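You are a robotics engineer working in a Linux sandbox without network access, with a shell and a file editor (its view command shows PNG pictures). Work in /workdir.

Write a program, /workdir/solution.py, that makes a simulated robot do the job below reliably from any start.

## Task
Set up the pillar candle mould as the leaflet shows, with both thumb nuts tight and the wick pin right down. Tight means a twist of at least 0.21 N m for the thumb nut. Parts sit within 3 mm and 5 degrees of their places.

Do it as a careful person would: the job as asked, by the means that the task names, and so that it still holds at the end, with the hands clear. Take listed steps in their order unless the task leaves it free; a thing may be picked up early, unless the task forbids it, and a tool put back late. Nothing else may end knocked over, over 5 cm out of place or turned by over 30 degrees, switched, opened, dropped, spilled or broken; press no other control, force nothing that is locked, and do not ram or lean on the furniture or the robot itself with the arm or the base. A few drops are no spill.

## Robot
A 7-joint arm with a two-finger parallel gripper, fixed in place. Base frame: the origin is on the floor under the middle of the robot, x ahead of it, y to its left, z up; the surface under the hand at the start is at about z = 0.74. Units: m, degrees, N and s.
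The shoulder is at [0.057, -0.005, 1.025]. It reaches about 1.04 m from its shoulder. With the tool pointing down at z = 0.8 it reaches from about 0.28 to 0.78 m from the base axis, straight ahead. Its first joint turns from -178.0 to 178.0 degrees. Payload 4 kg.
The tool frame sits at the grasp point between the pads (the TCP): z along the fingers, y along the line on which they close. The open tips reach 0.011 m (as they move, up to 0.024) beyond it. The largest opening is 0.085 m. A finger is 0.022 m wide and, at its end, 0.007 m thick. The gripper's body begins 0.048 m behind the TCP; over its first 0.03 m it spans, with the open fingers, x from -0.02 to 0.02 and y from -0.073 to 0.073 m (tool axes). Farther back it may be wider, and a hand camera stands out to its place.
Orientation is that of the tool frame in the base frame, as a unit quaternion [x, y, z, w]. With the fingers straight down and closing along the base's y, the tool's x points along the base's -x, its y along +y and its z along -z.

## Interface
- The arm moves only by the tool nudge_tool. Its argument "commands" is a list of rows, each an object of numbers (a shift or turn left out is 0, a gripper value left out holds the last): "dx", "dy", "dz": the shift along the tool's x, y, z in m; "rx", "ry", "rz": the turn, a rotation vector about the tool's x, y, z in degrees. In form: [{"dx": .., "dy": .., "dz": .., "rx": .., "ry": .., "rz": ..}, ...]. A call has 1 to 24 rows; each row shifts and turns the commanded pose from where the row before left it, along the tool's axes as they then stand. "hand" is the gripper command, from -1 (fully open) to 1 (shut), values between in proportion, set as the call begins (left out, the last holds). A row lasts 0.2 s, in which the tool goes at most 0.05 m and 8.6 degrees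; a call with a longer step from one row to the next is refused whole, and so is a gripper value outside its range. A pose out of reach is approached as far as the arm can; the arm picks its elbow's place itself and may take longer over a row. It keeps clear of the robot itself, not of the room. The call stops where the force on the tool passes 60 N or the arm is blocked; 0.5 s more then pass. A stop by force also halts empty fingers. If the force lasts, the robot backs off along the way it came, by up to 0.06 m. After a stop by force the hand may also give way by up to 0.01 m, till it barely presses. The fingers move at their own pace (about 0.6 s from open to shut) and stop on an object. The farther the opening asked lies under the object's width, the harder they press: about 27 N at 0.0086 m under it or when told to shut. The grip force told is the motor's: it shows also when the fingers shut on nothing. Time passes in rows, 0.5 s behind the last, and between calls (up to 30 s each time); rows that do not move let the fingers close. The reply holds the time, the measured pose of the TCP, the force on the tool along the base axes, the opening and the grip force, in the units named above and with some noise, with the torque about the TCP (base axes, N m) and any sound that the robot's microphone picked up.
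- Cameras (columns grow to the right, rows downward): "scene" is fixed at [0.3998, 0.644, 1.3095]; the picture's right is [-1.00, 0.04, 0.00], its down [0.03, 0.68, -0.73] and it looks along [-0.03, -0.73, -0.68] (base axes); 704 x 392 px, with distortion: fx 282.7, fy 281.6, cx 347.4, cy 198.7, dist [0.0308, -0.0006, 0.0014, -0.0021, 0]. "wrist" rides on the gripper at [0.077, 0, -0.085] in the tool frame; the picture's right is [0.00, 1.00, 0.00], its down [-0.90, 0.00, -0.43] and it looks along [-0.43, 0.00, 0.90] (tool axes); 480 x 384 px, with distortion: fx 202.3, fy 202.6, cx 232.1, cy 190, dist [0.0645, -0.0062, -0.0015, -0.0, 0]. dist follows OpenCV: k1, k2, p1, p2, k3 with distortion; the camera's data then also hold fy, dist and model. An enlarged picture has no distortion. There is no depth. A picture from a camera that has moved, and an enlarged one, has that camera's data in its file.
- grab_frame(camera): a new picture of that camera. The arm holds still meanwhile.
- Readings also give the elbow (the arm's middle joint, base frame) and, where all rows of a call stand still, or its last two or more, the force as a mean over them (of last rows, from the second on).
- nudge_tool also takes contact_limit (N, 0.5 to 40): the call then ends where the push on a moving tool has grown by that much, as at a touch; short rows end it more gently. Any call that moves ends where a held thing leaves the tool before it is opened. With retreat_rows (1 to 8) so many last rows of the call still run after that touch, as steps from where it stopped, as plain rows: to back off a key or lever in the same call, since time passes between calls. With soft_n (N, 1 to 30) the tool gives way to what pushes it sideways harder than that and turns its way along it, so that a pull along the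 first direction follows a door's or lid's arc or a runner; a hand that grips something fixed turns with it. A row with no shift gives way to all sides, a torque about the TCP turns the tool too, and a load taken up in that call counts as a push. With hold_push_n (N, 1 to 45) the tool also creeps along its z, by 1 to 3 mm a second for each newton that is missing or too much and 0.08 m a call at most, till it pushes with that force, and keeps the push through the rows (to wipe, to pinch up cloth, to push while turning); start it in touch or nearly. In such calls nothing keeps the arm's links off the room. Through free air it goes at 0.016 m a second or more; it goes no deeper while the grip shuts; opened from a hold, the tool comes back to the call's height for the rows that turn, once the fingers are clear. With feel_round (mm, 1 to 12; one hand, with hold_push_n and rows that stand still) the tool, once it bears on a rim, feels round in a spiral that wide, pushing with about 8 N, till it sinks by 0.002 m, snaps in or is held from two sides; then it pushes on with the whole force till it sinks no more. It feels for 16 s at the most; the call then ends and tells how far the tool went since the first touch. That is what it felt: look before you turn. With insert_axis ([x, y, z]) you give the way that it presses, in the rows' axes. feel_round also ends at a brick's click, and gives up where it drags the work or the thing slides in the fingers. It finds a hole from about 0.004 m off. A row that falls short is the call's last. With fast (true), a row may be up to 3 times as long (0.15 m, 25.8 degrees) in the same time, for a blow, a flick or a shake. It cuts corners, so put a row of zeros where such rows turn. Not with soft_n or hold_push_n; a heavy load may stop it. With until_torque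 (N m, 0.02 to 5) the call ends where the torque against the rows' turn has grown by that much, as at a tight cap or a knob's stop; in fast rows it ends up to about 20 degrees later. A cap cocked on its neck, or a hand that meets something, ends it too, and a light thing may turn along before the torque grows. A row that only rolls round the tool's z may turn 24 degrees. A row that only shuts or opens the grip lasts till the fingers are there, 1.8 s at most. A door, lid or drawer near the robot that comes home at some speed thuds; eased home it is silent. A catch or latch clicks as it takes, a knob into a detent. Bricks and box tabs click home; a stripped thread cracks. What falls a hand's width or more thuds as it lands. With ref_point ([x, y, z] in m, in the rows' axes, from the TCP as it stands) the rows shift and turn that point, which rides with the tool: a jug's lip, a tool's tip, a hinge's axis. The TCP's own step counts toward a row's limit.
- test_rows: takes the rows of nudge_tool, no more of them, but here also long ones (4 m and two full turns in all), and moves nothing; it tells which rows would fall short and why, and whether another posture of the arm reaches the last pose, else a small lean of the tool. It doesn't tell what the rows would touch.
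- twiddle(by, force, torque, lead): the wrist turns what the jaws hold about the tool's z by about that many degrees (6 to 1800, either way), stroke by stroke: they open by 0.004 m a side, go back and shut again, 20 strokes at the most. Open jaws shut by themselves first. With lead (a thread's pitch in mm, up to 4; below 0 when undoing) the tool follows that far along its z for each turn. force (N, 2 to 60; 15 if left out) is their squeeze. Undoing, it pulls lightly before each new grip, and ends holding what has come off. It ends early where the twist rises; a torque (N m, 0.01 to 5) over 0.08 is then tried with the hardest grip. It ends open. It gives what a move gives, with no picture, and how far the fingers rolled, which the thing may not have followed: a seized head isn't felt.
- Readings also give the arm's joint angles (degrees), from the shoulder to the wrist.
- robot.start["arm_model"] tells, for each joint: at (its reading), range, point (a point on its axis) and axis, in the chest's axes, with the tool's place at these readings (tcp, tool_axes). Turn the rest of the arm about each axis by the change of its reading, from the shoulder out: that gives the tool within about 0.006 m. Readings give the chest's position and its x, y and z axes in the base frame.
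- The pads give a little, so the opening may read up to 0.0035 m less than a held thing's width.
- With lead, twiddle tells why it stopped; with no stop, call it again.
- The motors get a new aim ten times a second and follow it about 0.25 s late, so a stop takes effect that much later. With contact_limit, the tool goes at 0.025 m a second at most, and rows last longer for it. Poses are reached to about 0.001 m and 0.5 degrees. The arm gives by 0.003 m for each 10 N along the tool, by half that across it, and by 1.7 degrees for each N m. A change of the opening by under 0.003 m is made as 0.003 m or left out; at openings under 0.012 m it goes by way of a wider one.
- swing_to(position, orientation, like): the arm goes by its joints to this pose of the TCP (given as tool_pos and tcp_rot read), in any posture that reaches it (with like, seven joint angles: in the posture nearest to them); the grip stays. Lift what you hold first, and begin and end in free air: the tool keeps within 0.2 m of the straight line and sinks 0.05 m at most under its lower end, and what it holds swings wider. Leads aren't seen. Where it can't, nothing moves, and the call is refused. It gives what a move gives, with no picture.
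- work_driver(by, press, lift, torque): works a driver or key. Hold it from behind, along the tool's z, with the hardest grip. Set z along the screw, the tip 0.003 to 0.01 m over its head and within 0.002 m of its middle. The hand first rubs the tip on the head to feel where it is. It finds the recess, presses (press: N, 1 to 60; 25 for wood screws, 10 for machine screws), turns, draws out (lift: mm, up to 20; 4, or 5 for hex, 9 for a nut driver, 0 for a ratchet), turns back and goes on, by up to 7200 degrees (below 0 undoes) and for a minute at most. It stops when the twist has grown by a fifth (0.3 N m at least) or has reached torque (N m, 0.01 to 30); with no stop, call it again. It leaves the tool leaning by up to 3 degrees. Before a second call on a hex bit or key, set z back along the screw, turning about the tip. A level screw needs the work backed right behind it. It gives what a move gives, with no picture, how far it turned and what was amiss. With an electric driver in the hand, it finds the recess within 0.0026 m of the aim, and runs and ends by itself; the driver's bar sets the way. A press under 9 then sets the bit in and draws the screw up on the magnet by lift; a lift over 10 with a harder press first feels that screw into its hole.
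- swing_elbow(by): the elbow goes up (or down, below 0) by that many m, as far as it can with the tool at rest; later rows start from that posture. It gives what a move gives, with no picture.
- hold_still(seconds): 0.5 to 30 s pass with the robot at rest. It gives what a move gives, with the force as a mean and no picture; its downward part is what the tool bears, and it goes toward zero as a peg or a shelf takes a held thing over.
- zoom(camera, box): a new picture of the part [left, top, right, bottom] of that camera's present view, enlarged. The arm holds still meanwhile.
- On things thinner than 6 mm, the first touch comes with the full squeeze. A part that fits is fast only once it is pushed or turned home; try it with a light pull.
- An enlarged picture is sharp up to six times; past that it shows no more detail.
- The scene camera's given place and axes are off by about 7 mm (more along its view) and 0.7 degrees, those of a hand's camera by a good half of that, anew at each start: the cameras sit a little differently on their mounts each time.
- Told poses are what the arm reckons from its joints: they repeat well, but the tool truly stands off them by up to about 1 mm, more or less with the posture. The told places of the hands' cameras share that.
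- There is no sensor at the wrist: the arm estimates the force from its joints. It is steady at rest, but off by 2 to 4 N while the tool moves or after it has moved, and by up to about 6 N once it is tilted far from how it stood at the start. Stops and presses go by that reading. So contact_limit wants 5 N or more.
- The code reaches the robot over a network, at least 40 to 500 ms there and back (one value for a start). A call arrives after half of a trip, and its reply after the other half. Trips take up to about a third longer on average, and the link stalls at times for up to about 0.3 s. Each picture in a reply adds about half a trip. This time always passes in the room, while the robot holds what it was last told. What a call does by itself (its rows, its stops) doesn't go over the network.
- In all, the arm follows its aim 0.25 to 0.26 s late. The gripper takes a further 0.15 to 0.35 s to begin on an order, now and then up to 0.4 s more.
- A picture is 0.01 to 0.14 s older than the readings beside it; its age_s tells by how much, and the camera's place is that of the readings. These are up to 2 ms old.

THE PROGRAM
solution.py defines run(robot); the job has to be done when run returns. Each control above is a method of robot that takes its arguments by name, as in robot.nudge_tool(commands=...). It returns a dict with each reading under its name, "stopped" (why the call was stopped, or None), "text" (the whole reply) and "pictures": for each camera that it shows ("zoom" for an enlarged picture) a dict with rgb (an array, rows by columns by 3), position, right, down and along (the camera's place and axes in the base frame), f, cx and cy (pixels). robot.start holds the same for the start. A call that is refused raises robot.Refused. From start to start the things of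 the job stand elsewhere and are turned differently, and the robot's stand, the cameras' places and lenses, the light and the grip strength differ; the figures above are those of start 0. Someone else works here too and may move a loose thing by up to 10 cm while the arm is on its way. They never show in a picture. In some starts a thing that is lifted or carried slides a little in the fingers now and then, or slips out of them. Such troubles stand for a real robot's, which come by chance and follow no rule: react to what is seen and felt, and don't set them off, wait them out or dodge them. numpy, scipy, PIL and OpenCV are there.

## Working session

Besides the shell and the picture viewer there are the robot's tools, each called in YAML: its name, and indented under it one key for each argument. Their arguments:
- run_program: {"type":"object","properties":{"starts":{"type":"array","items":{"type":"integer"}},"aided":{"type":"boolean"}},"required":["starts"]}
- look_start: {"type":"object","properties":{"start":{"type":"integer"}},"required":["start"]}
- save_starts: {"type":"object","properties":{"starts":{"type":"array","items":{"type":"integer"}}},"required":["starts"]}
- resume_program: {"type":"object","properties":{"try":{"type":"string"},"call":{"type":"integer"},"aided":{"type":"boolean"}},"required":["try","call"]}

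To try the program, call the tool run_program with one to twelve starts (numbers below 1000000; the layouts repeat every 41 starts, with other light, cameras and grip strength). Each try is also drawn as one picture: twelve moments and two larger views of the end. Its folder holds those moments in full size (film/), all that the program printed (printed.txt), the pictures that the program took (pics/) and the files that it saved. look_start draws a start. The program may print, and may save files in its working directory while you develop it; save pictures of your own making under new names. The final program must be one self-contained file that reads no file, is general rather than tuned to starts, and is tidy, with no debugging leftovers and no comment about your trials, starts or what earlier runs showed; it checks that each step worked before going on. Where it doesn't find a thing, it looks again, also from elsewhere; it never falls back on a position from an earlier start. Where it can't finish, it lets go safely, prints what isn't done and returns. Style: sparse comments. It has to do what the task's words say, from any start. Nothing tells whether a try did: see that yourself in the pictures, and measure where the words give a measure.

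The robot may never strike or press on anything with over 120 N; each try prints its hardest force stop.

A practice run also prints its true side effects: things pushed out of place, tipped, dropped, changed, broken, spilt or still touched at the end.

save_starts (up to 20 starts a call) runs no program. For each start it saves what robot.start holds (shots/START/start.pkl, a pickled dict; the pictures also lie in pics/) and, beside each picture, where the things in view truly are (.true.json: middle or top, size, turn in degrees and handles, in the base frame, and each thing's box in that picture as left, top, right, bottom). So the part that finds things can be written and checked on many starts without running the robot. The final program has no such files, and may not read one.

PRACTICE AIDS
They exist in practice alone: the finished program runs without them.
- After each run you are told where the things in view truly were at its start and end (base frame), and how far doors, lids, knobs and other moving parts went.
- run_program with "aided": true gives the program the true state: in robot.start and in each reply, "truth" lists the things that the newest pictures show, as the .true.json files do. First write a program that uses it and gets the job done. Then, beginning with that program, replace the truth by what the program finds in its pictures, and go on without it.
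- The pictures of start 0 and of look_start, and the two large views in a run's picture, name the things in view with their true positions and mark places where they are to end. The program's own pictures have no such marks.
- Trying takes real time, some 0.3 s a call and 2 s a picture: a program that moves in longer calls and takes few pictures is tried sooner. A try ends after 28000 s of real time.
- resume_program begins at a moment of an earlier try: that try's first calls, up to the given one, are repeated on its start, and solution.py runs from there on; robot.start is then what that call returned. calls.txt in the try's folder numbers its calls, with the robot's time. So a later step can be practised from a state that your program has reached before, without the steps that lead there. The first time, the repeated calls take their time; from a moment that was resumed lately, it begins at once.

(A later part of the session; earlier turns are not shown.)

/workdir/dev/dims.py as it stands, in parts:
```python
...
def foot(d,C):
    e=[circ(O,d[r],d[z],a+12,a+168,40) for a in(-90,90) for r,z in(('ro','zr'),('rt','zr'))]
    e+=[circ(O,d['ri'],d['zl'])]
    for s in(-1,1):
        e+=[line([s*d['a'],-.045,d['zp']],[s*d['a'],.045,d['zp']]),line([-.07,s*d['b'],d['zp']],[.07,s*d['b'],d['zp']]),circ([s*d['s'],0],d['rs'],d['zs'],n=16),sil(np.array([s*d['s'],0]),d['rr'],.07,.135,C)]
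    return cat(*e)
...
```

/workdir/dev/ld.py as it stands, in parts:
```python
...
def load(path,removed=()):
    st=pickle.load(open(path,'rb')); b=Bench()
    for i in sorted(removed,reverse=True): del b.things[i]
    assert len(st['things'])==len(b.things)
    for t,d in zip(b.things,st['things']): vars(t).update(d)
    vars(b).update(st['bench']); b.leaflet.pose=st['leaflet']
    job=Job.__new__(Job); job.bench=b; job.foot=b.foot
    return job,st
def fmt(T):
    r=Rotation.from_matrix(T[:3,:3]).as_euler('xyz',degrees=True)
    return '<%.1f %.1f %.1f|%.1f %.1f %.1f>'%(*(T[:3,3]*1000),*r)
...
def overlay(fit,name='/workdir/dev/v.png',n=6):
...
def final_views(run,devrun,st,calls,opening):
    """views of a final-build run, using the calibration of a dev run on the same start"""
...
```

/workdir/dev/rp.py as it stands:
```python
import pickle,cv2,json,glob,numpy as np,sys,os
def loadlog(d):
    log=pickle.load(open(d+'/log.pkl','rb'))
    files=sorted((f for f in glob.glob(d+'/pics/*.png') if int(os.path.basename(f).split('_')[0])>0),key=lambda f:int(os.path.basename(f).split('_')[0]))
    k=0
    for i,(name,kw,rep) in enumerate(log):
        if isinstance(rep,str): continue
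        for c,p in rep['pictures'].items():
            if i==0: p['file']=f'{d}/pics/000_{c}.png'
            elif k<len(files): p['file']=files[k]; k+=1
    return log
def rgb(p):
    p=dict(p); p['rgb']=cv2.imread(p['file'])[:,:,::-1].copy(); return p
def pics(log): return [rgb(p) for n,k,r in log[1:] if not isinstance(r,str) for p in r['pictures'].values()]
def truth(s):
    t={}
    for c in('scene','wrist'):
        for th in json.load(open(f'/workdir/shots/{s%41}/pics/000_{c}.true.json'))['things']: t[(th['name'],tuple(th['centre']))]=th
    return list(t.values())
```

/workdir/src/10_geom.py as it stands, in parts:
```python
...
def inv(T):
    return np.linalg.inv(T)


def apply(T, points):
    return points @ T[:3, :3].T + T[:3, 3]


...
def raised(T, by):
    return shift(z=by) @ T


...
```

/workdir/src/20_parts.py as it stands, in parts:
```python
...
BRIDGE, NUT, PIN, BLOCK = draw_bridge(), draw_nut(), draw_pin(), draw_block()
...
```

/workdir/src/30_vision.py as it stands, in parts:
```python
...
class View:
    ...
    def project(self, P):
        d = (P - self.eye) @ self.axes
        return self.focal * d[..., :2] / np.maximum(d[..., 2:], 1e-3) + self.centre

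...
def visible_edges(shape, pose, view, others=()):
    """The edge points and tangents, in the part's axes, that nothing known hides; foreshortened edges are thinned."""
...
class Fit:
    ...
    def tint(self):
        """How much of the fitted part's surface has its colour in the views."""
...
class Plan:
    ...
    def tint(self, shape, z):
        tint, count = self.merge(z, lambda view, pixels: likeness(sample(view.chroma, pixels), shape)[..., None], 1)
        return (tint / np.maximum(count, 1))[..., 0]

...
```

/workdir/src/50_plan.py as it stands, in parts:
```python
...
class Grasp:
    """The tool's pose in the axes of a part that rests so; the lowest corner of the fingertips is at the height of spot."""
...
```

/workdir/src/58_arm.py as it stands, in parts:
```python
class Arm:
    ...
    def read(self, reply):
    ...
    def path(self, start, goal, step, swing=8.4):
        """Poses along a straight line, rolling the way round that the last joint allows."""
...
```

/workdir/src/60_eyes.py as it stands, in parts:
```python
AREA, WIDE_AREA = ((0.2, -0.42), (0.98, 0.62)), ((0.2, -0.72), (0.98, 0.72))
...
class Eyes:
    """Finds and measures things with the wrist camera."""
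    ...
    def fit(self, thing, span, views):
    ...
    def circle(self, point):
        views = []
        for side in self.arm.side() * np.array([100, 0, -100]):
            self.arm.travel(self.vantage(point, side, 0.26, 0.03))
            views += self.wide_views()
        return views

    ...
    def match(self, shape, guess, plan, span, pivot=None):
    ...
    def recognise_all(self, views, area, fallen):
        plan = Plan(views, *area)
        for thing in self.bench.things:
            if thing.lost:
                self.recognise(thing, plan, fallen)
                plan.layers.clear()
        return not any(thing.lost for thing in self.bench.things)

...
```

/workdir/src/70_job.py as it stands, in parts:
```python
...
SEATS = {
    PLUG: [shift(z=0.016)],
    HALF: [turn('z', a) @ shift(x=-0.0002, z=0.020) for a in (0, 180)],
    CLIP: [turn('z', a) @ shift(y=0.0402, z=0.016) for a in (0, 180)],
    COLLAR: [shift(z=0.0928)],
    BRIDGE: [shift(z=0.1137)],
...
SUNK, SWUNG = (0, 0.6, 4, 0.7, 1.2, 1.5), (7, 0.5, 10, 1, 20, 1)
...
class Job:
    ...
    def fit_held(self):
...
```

```bash
cd /workdir/dev && cat > t_br.py <<'EOF'
from ld import *
job,st=load('/workdir/runs/036_start26/state219.pkl')
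b=job.bench; br=b.things[st['held']]
g=Grasp.__new__(Grasp); vars(g).update(st['grasp']); print('grasp',fmt(g.tool))
vs=final_views('035_start26','036_start26',st,[216,220,221,223],0.0153)
class A: pass
eyes=Eyes.__new__(Eyes); eyes.bench=b; eyes.arm=arm=A(); arm.held=br; arm.grasp=g; arm.opening=0.0153
rows=[]
for v in vs:
    arm.pose=v.tool; print(v.call,'tool',fmt(v.tool))
    if v.call==221:
        f=eyes.fit(b.foot,(4,4,0,0,0,2),[v]); print('foot',f.quality,fmt(f.pose)); continue
    br.pose=v.tool@inv(g.tool); ims=[]
    for span in (SUNK,SWUNG,(4, 3, 4, 3, 4, 20), (12, 1, 16, 0, 40, 0), (8, 3, 10, 10, 25, 12)):
        f=eyes.fit_held(span,[v]); d=inv(f.pivot)@f.pose@inv(f.guess)@f.pivot
        print('   ',span,'q%.2f n%d'%(f.quality,f.count),fmt(d),fmt(f.pose))
        im=v.image[:,:,::-1].astype(np.uint8).copy(); P,_=visible_edges(f.shape,f.pose,v,f.others)
        for u in v.project(apply(f.pose,P)): cv2.circle(im,tuple(int(round(a*16)) for a in u),12,(0,255,0),-1,cv2.LINE_AA,4)
        ims.append(im)
    rows.append(np.hstack([ims[1],ims[2],ims[4]]))
cv2.imwrite('v.png',np.vstack(rows))
EOF
python3 t_br.py
```

```text
grasp <0.0 -0.1 38.2|179.9 -0.0 60.0>
216 tool <373.0 275.8 778.5|-179.8 -0.0 149.8>
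    (0, 0.6, 4, 0.7, 1.2, 1.5) q0.71 n287 <0.0 0.1 0.3|-0.3 -0.2 0.6> <372.9 275.8 740.0|-0.2 0.1 89.2>
    (7, 0.5, 10, 1, 20, 1) q0.75 n286 <0.5 -0.0 -0.2|-0.5 -1.4 0.9> <372.8 275.7 740.5|-1.3 0.5 89.0>
    (4, 3, 4, 3, 4, 20) q0.72 n293 <0.1 1.9 2.8|-0.2 -2.4 1.3> <374.4 276.9 737.4|-2.0 1.3 88.5>
    (12, 1, 16, 0, 40, 0) q0.65 n287 <-0.4 0.2 0.5|-0.0 1.2 -0.0> <372.8 275.8 739.7|1.2 -0.3 89.8>
    (8, 3, 10, 10, 25, 12) q0.69 n319 <10.8 -0.5 -3.0|-12.2 -21.7 3.4> <372.1 280.1 745.1|-24.6 1.1 88.5>
220 tool <468.9 269.7 935.4|-179.9 0.0 -26.3>
    (0, 0.6, 4, 0.7, 1.2, 1.5) q0.34 n288 <0.0 0.0 0.1|-0.2 0.1 1.0> <469.1 269.8 897.1|0.0 0.0 -87.3>
    (7, 0.5, 10, 1, 20, 1) q0.60 n296 <-4.6 -0.2 4.5|-1.5 10.9 2.5> <468.3 269.6 893.1|8.8 -6.5 -89.4>
    (4, 3, 4, 3, 4, 20) q0.83 n300 <-1.6 1.1 1.2|2.5 4.0 7.2> <468.9 269.5 896.1|4.7 0.4 -93.3>
    (12, 1, 16, 0, 40, 0) q0.34 n287 <-5.8 -0.1 5.4|-0.0 17.7 -0.0> <469.7 269.6 892.8|15.5 -8.6 -87.4>
    (8, 3, 10, 10, 25, 12) q0.74 n309 <-2.8 1.3 3.1|1.2 5.2 6.2> <467.9 269.2 894.1|5.2 -1.4 -92.5>
221 tool <468.8 269.7 935.4|-179.9 0.0 -26.2>
foot 0.8621677994048496 <469.0 269.8 740.0|0.0 0.0 93.2>
223 tool <475.4 264.7 930.7|-177.8 10.1 -24.5>
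    (0, 0.6, 4, 0.7, 1.2, 1.5) q0.29 n287 <0.0 -0.0 0.1|-0.1 0.3 0.3> <470.2 268.9 892.9|-7.5 6.8 -85.4>
    (7, 0.5, 10, 1, 20, 1) q0.50 n295 <-5.9 -0.1 3.8|-1.8 12.1 1.9> <468.6 269.1 889.0|1.8 -0.5 -87.2>
    (4, 3, 4, 3, 4, 20) q0.82 n301 <-1.7 1.2 0.9|1.1 3.7 7.5> <469.6 268.6 892.0|-4.2 6.3 -92.3>
    (12, 1, 16, 0, 40, 0) q0.44 n286 <-8.7 0.1 4.9|0.0 21.6 0.0> <469.4 269.3 888.4|11.0 -3.7 -85.4>
    (8, 3, 10, 10, 25, 12) q0.67 n327 <10.7 -3.8 -2.5|-12.2 -24.0 8.6> <472.5 268.8 899.4|-34.8 8.5 -93.9>
```

View /workdir/dev/v.png

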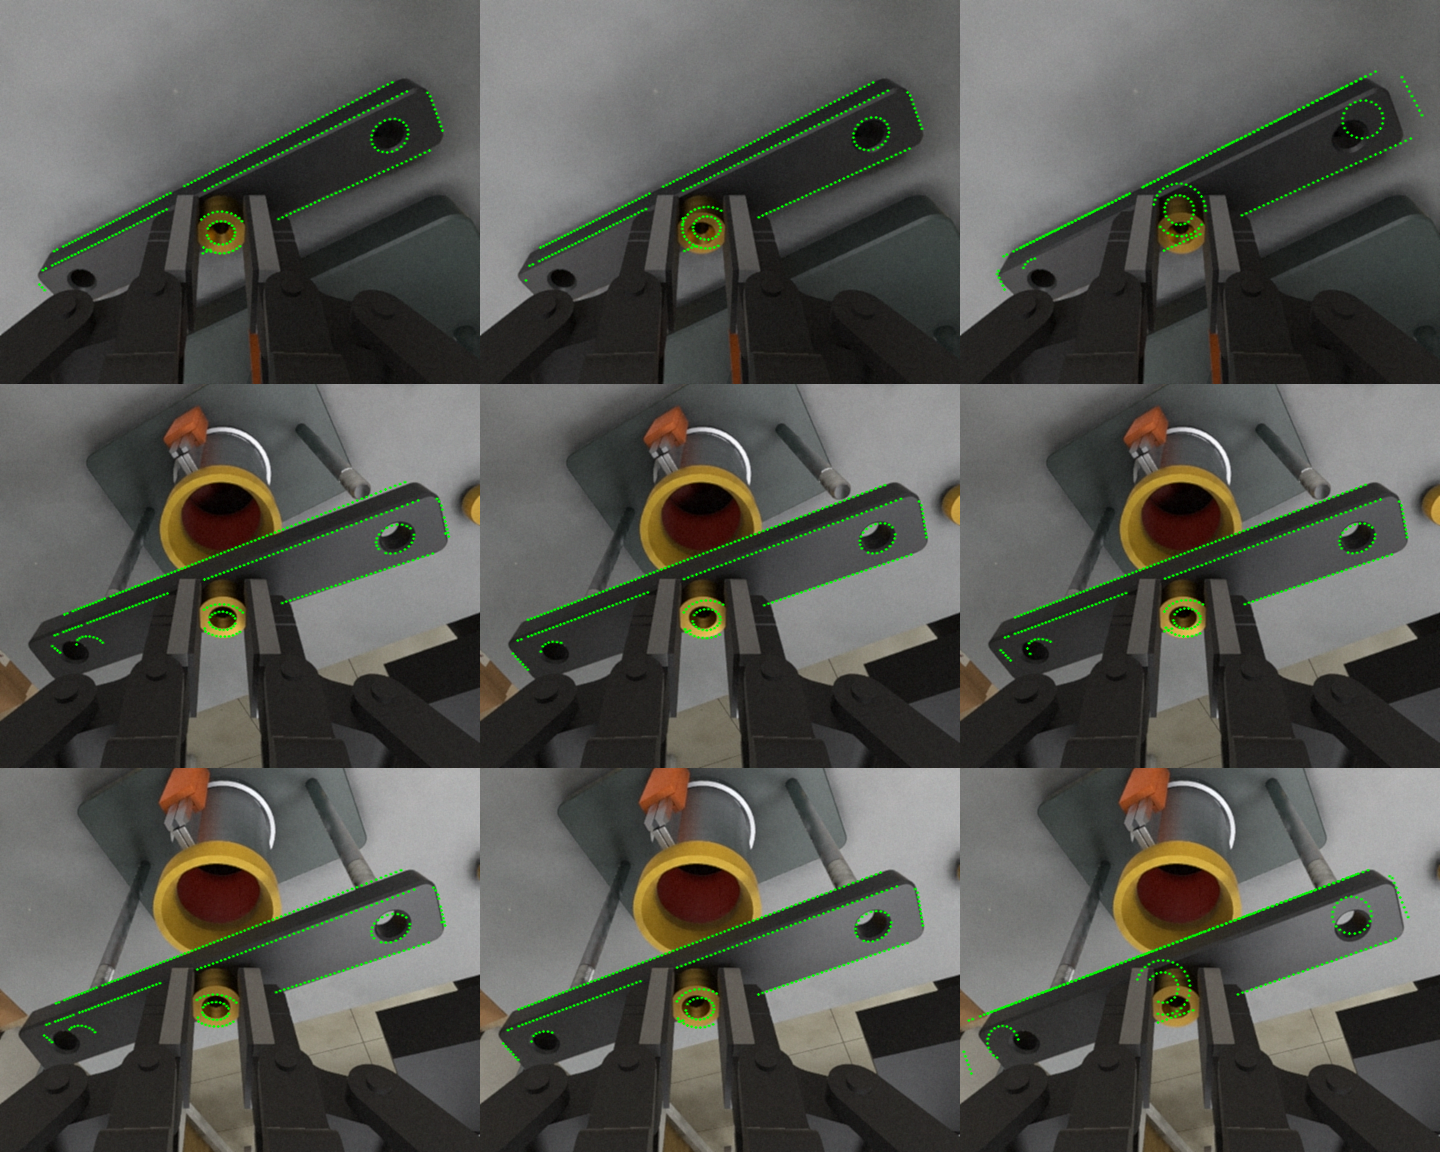

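```bash
cd /workdir/dev && sed -i 's/for span in (SUNK,SWUNG,(4, 3, 4, 3, 4, 20),/for span in (SUNK,(1,0.6,4,0.7,1.2,20),(3,0.6,4,1,6,20),/' t_br.py && python3 t_br.py | grep -v "(12, 1\|(8, 3"; cat > t_br2.py <<'EOF'
from ld import *
job,st=load('/workdir/runs/036_start26/state219.pkl')
b=job.bench; br=b.things[st['held']]; br.lost=True
br.pose=raised(b.foot.pose@SEATS[BRIDGE][0],0.03)
class A: pass
eyes=Eyes.__new__(Eyes); eyes.bench=b
import builtins
log=[]
def note(*a):
    if a[0]=='match' and a[2]>0.45: print('   ',a[1],'%.2f'%a[2],a[3],fmt(a[4]))
rows=[]
def show(fit,tag):
    print(tag,fit.quality,fit.count,fmt(fit.pose),'tint',fit.tint()); rows.append(overlay(fit))
zs=[int(l.split()[0]) for l in open('/workdir/runs/035_start26/calls.txt') if 'zoom' in l]
for a,c in ((259,284),(286,311),(322,356)):
    br.lost=True
    vs=final_views('035_start26','036_start26',st,range(a,c+1),0.0)
    vs=[v for v in vs if v.focal<420]
    print(a,c,len(vs)); eyes.recognise_all(vs,WIDE_AREA,True)
    if not br.lost:
        for v in final_views('035_start26','036_start26',st,range(c+1,c+4),0.0)[:1]:
            print('confirm',v.call,v.focal); f=eyes.fit(br,(6,6,0,0,0,6),[v])
cv2.imwrite('v.png',np.vstack(rows))
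EOF
python3 t_br2.py
```

```text
grasp <0.0 -0.1 38.2|179.9 -0.0 60.0>
216 tool <373.0 275.8 778.5|-179.8 -0.0 149.8>
    (0, 0.6, 4, 0.7, 1.2, 1.5) q0.71 n287 <0.0 0.1 0.3|-0.3 -0.2 0.6> <372.9 275.8 740.0|-0.2 0.1 89.2>
    (1, 0.6, 4, 0.7, 1.2, 20) q0.72 n287 <0.2 0.1 0.1|-0.2 -0.4 0.7> <372.8 275.8 740.2|-0.3 0.3 89.1>
    (3, 0.6, 4, 1, 6, 20) q0.76 n288 <1.0 -0.1 -0.9|-0.2 -2.5 1.3> <372.7 275.7 741.2|-2.2 1.3 88.5>
220 tool <468.9 269.7 935.4|-179.9 0.0 -26.3>
    (0, 0.6, 4, 0.7, 1.2, 1.5) q0.34 n288 <0.0 0.0 0.1|-0.2 0.1 1.0> <469.1 269.8 897.1|0.0 0.0 -87.3>
    (1, 0.6, 4, 0.7, 1.2, 20) q0.73 n304 <-0.2 0.0 0.5|-0.3 -0.1 6.8> <468.8 269.8 896.7|-0.2 -0.0 -93.0>
    (3, 0.6, 4, 1, 6, 20) q0.77 n300 <-2.3 0.3 1.6|0.8 5.1 6.0> <468.7 269.9 895.6|4.9 -1.6 -92.3>
221 tool <468.8 269.7 935.4|-179.9 0.0 -26.2>
foot 0.8621677994048496 <469.0 269.8 740.0|0.0 0.0 93.2>
223 tool <475.4 264.7 930.7|-177.8 10.1 -24.5>
    (0, 0.6, 4, 0.7, 1.2, 1.5) q0.29 n287 <0.0 -0.0 0.1|-0.1 0.3 0.3> <470.2 268.9 892.9|-7.5 6.8 -85.4>
    (1, 0.6, 4, 0.7, 1.2, 20) q0.60 n301 <-0.3 0.5 -0.1|-0.2 0.6 7.4> <470.0 268.8 893.1|-7.6 6.7 -92.5>
    (3, 0.6, 4, 1, 6, 20) q0.78 n300 <-1.8 0.5 0.5|0.5 4.2 6.8> <469.9 268.9 892.4|-4.0 5.5 -91.7>
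259 284 18
confirm 286 395.3
286 311 18
confirm 313 581.6
322 356 24Traceback (most recent call last):
  File "/workdir/dev/t_br2.py", line 23, in <module>
    cv2.imwrite('v.png',np.vstack(rows))
                        ~~~~~~~~~^^^^^^
    return _nx.concatenate(arrs, 0, dtype=dtype, casting=casting)
           ~~~~~~~~~~~~~~~^^^^^^^^^^^^^^^^^^^^^^^^^^^^^^^^^^^^^^^
ValueError: need at least one array to concatenate
```

View /workdir/dev/v.png

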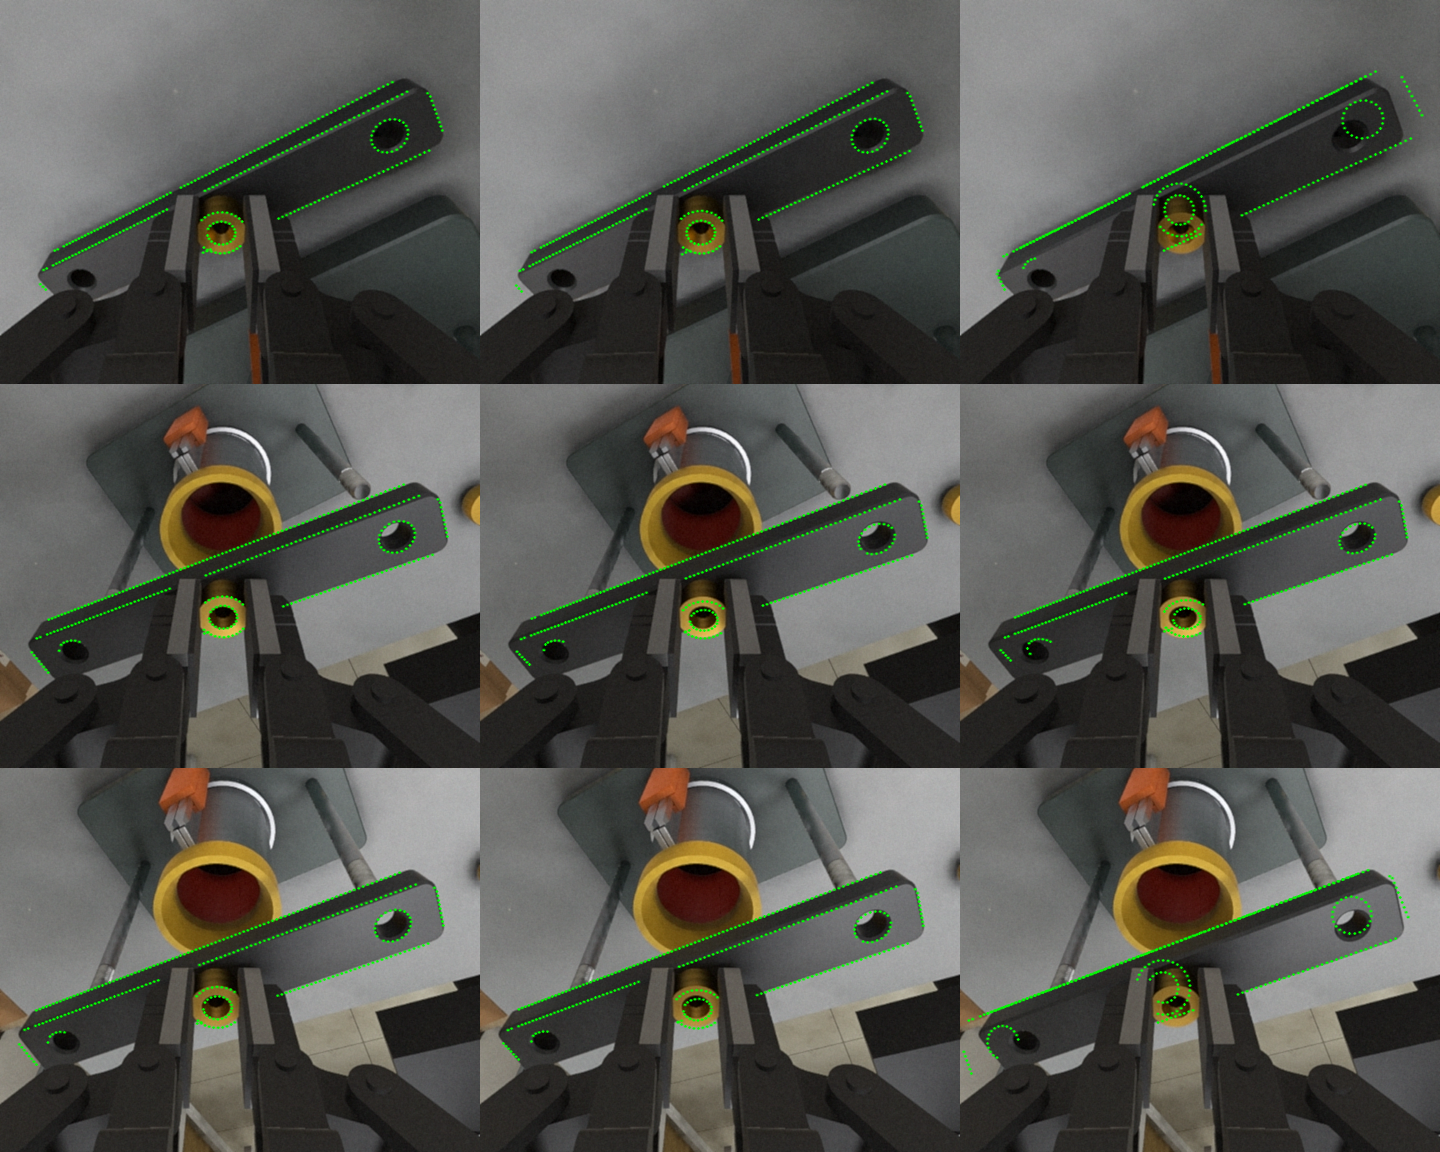

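```bash
cd /workdir/dev && sed -i 's/^zs=\[int.*/import ld; ld.note=note; ld.show=show/' t_br2.py && python3 t_br2.py 2>&1 | grep -v Gimbal
```

```text
259 284 18
    bridge 0.54 337 <610.6 715.9 740.0|0.0 0.0 90.0>
    bridge 0.57 396 <610.6 691.2 740.0|0.0 0.0 90.0>
    bridge 0.56 410 <610.6 670.1 740.0|0.0 0.0 90.0>
    bridge 0.55 411 <610.6 645.9 740.0|0.0 0.0 90.0>
    bridge 0.51 1263 <576.3 -311.2 751.0|90.0 0.0 -89.9>
    bridge 0.51 1270 <576.3 -299.3 751.0|90.0 0.0 -90.0>
    bridge 0.49 706 <725.3 92.8 751.0|90.0 0.0 -84.7>
    bridge 0.55 563 <724.2 -282.7 761.8|-180.0 0.0 -90.1>
    bridge 0.52 740 <643.6 -280.5 761.8|-180.0 0.0 -89.8>
    bridge 0.55 591 <643.7 -316.8 761.8|180.0 0.0 -89.9>
    bridge 0.61 614 <648.4 -309.2 756.1|-167.0 0.9 -89.6>
    bridge 0.61 563 <643.3 -315.4 776.8|-165.3 21.4 -84.4>
    bridge 0.57 603 <643.8 -311.8 777.8|175.7 2.9 -89.2>
    bridge 0.59 597 <645.0 -311.0 772.6|173.1 -1.4 -90.2>
    bridge 0.56 572 <642.9 -309.4 781.9|173.8 -10.6 -92.3>
    bridge 0.59 575 <642.8 -300.3 778.6|-164.2 -30.1 -97.8>
    bridge 0.53 617 <645.1 -307.6 769.4|173.9 2.8 -89.9>
    bridge 0.64 606 <648.8 -308.6 754.6|-167.6 -0.3 -89.9>
found 0.641372645378287 606 <648.8 -308.6 754.6|-167.6 -0.3 -89.9> tint 0.9866842
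confirm 286 395.3
see 0.0 0 <648.8 -308.6 763.0|-167.6 -0.3 -89.9> tint 0.0
freer 0.0 0 <648.8 -308.6 763.0|-167.6 -0.3 -89.9> tint 0.0
freer 0.0 0 <648.8 -308.6 763.0|-167.6 -0.3 -89.9> tint 0.0
286 311 18
    bridge 0.51 668 <641.5 -268.9 761.8|180.0 0.0 -89.7>
    bridge 0.46 581 <725.0 -282.1 761.8|-180.0 0.0 -89.7>
    bridge 0.55 737 <709.7 90.6 767.8|125.8 -6.6 -91.1>
    bridge 0.54 747 <711.3 90.8 765.5|124.6 2.2 -85.3>
    bridge 0.56 512 <699.6 89.6 784.9|130.4 34.8 -60.6>
    bridge 0.58 701 <718.4 94.9 754.4|122.5 4.2 -84.3>
    bridge 0.59 708 <719.1 95.2 753.3|123.1 5.0 -83.8>
found 0.5856195942876661 708 <719.1 95.2 753.3|123.1 5.0 -83.8> tint 0.9884389
confirm 313 581.6
see 0.0 0 <719.1 95.2 761.9|123.1 5.0 -83.8> tint 0.0
freer 0.0 0 <719.1 95.2 761.9|123.1 5.0 -83.8> tint 0.0
freer 0.0 0 <719.1 95.2 761.9|123.1 5.0 -83.8> tint 0.0
322 356 24
    bridge 0.49 1957 <726.3 -314.3 740.0|0.0 0.0 90.2>
    bridge 0.54 770 <931.4 -362.2 751.0|90.0 0.0 175.5>
    bridge 0.49 739 <925.4 -348.6 751.0|90.0 0.0 -3.6>
    bridge 0.51 2052 <639.2 -285.1 761.8|180.0 0.0 -89.7>
    bridge 0.47 1528 <722.7 -283.9 761.8|180.0 0.0 -89.8>
    bridge 0.47 1511 <722.7 -309.2 761.8|-180.0 0.0 -89.8>
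    bridge 0.50 2017 <639.3 -306.6 761.8|180.0 0.0 -89.7>
    bridge 0.47 435 <934.3 -361.6 780.8|92.7 -9.7 174.5>
    bridge 0.47 628 <926.6 -350.4 767.3|92.8 -5.3 175.5>
    bridge 0.48 721 <923.1 -350.2 767.8|92.5 11.6 176.1>
    bridge 0.49 616 <916.4 -353.8 781.8|115.6 32.1 176.5>
    bridge 0.55 662 <931.0 -361.4 769.7|92.7 2.8 175.9>
    bridge 0.52 618 <934.1 -361.5 768.8|91.8 -4.8 175.7>
    bridge 0.56 788 <923.2 -361.6 754.6|92.8 1.3 175.9>
    bridge 0.58 791 <922.8 -361.5 755.1|93.4 1.4 175.9>
```

View /workdir/dev/v.png

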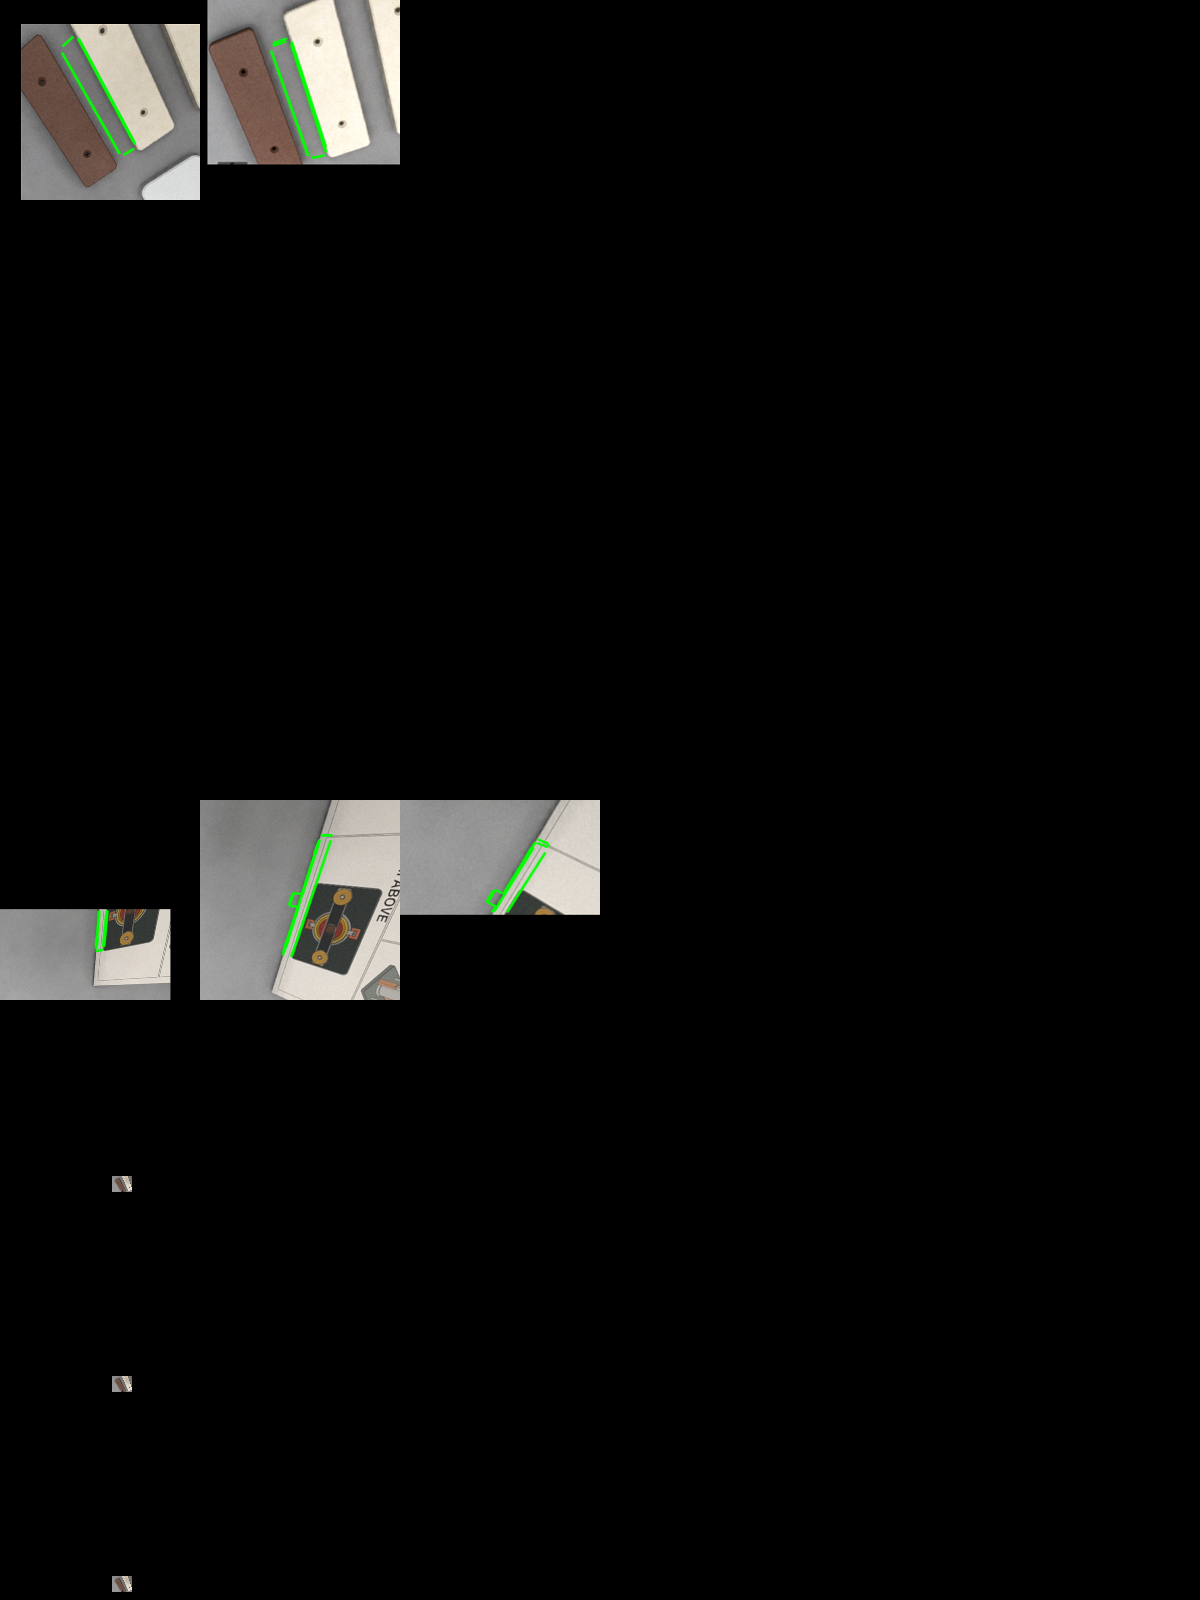

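```bash
cd /workdir && python3 - <<'EOF'
import glob,re,os,collections
out=collections.defaultdict(list)
for d in sorted(glob.glob('runs/0*_start*')):
    if int(os.path.basename(d)[:3])<22 or not os.path.exists(d+'/notes.txt'): continue
    L=open(d+'/notes.txt').read().split('\n')
    for i,l in enumerate(L):
        m=re.match(r'#(\d+) o\d+ found (\w+) q([\d.]+) n(\d+)',l)
        if m and int(m[1])>40:
            nxt=[]; c=None
            for k in L[i+1:]:
                s=re.match(r'#(\d+) o\d+ (see|freer) '+m[2]+r' q([\d.]+)',k)
                if s and (c is None or s[1]==c): c=s[1]; nxt.append(float(s[3]))
                elif c: break
            out[m[2]].append('%s#%s %s>%s'%(os.path.basename(d).replace('_start','_'),m[1],m[3],max(nxt) if nxt else None))
for k,v in out.items(): print(k,'; '.join(v),'\n')
EOF
cat dev/t_fall.py
```

```text
clip 022_16#128 0.86>0.81; 022_16#189 0.88>0.86; 022_18#129 0.83>0.86; 022_18#177 0.79>0.89; 022_19#127 0.69>0.87; 022_19#151 0.82>0.76; 022_19#180 0.88>0.73; 022_8#174 0.91>0.72; 022_8#229 0.81>0.8; 022_8#254 0.91>0.78; 031_52#215 0.84>0.87; 031_52#241 0.80>0.87 

bridge 022_16#287 0.88>0.97; 022_18#309 0.86>0.82; 022_8#436 0.86>0.98; 025_19#639 0.77>0.94; 029_53#216 0.88>0.75; 029_57#205 0.83>0.79; 032_1#335 0.85>0.81 

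nut 022_16#331 0.68>0.65; 022_16#353 0.78>0.57; 022_18#353 0.79>0.85; 022_18#431 0.86>0.7; 022_8#480 0.81>0.92; 022_8#544 0.77>0.86; 023_18#410 0.60>0.58; 023_18#453 0.60>0.51; 023_18#499 0.67>0.8; 026_12#712 0.86>0.89; 029_49#294 0.68>0.78; 029_49#319 0.75>0.77; 029_53#261 0.87>0.88; 029_60#289 0.80>0.89; 029_60#314 0.89>0.77; 030_47#290 0.80>0.9; 032_0#331 0.86>0.9; 032_1#404 0.82>0.54; 032_1#432 0.77>0.79; 032_1#458 0.86>0.65; 032_3#373 0.85>0.87; 032_5#319 0.84>0.9; 032_7#371 0.58>0.28; 032_9#340 0.71>0.76; 033_1#491 0.78>0.78; 033_1#571 0.76>0.83; 034_1#508 0.84>0.67; 034_1#561 0.86>0.72; 036_26#253 0.81>0.82 

pin 022_8#640 0.83>0.79; 025_14#442 0.83>0.85; 025_19#747 0.71>0.87; 032_0#395 0.86>0.84; 032_3#438 0.71>0.76; 032_5#396 0.80>0.78; 032_9#423 0.73>0.72 

half 025_12#78 0.82>0.81; 025_12#104 0.68>0.83; 025_12#149 0.73>0.52; 025_12#205 0.74>0.66; 025_12#230 0.89>0.87; 025_12#267 0.80>0.82; 025_14#78 0.85>0.87; 025_14#135 0.80>0.75; 025_19#76 0.82>0.85; 025_19#110 0.84>0.75; 025_7#76 0.78>0.81; 025_7#113 0.79>0.76; 032_0#100 0.84>0.88; 032_1#99 0.82>0.87; 032_13#128 0.63>0.42; 032_3#101 0.84>0.75; 032_5#100 0.80>0.8; 032_7#117 0.80>0.8; 032_9#119 0.83>0.78 

collar 025_12#424 0.68>0.59; 025_12#440 0.69>0.51; 025_12#469 0.70>0.48; 025_12#498 0.68>0.62; 025_12#516 0.72>0.49; 025_12#533 0.70>0.49; 025_12#562 0.64>0.56; 025_14#274 0.73>0.79; 025_14#300 0.80>0.84; 025_19#260 0.67>0.4; 025_19#289 0.65>0.54; 025_19#307 0.70>0.42; 025_19#336 0.70>0.42; 025_19#365 0.70>0.42; 025_19#394 0.61>0.57; 025_19#412 0.69>0.43; 025_19#441 0.68>0.42; 025_19#470 0.62>0.56; 025_19#486 0.70>0.55; 025_19#515 0.67>0.52; 025_19#551 0.76>0.55; 025_19#580 0.68>0.58; 025_7#288 0.68>0.52; 025_7#304 0.73>0.43; 025_7#333 0.64>0.55; 025_7#351 0.72>0.48; 025_7#380 0.67>0.6; 025_7#398 0.72>0.4;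 025_7#427 0.63>0.55; 025_7#456 0.65>0.57; 025_7#473 0.71>0.43; 025_7#502 0.64>0.57; 025_7#518 0.60>0.56; 025_7#534 0.71>0.4; 025_7#563 0.64>0.58; 029_60#198 0.73>0.94; 030_44#198 0.94>0.92; 031_46#194 0.93>0.98; 032_0#239 0.90>0.97; 032_1#246 0.79>0.92; 032_3#242 0.81>0.9; 032_5#227 0.91>0.96; 032_7#252 0.85>0.97; 032_9#248 0.93>0.91 

plug 031_52#48 0.89>0.99; 032_7#41 0.84>0.99; 032_9#41 0.87>0.92 

# offline regression: recognise fallen parts from logged circle views
exec(open('/workdir/dev/ld.py').read())
import warnings; warnings.simplefilter('ignore')
TN=dict(plug=('mould plug',(0,0,11)),half=('mould half',(13.9,0,40)),clip=('mould clip',(0,0,30)),collar=('pouring collar',(0,0,10.5)),bridge=('mould bridge',(0,0,11)),nut=('thumb nut',(0,0,8.5)),pin=('wick pin',(0,0,64.3)))
def cases():
    out=[]
    for run in sorted(glob.glob('runs/0[12]*'))+sorted(glob.glob('runs/0[3-9]*')):
        if int(run[5:8])<19 or not os.path.exists(run+'/log.pkl'): continue
        states=sorted(glob.glob(run+'/state*.pkl'))
        if not states or int(states[0][-7:-4])>0: continue
        log=loadlog(run); ns=[int(s[-7:-4]) for s in states]+[len(log)]
        if 'truth' not in log[0][2]: continue
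        for s,a,b in zip(states,ns,ns[1:]):
            try: job,st=load(s)
            except Exception: continue
            lost=[t for t in job.bench.things if t.lost]
            if job.bench.ground is None or len(lost)!=1 or lost[0].shape.name not in TN: continue
            wide=[i for i in range(a+1,min(b+1,len(log))) if log[i][0]=='zoom' and log[i][1]['box'] in([0,10,256,215],[224,10,480,215])]
            if len(wide)>=6: out.append((run,s,wide[0],wide[5],lost[0].shape.name))
    return out
def one(c):
    run,s,a,b,name=c
    job,st=load(s); e=Eyes.__new__(Eyes); e.bench=job.bench
    views=views_of(run,a,b,st['camera']); t=next(t for t in job.bench.things if t.lost); p=t.skin().mean(0)
    got=[]
    globals()['show']=lambda fit,tag: got.append(fit)
    t0=time.time(); e.recognise(t,Plan(views,p[:2]-0.22,p[:2]+0.22),True)
    tr=[x for v in views for x in (v.truth['things'] if isinstance(v.truth,dict) else v.truth) if x['name']==TN[name][0]]
    tr=[x for x in tr if not any(k is not t and k.shape is t.shape and norm(apply(k.pose,np.array(TN[name][1])*MM)-x['centre'])<0.006 for k in job.bench.things)]
    line='%s %s %s'%(run[5:],s[-7:-4],name)
    if t.lost: line+=' NOT FOUND'+(' (truth %s tilt %s)'%(tr[0]['centre'],tr[0].get('tilt')) if tr else ' (not in view)')
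    elif not tr: line+=' FALSE q%.2f n%d'%(got[-1].quality,got[-1].count)
    else:
        c=apply(t.pose,np.array(TN[name][1])*MM); x=min(tr,key=lambda x:norm(c-x['centre']))
        tilt=np.degrees(np.arccos(np.clip(t.pose[2,2],-1,1)))
        line+=' q%.2f n%d err %s tilt %d/%s yaw %d/%s'%(got[-1].quality,got[-1].count,((c-x['centre'])*1000).round(1),tilt,x.get('tilt',0),heading(t.pose),x['yaw'])+(' BAD' if norm(c-x['centre'])>0.0035 else '')
    if got and 'tint' in dir(e): line+=' tint %.2f'%e.tint(got[-1],Plan(views,p[:2]-0.01,p[:2]+0.01))
    return line+' %ds'%(time.time()-t0)
if __name__=='__main__':
    import multiprocessing as mp
    cv2.setNumThreads(1)
    cs=[c for c in cases() if len(sys.argv)<2 or re.search(sys.argv[1],c[0]+' '+c[4])]
    print(len(cs),flush=True)
    with mp.Pool(2) as P:
        for l in P.imap(one,cs): print(l,flush=True)
```

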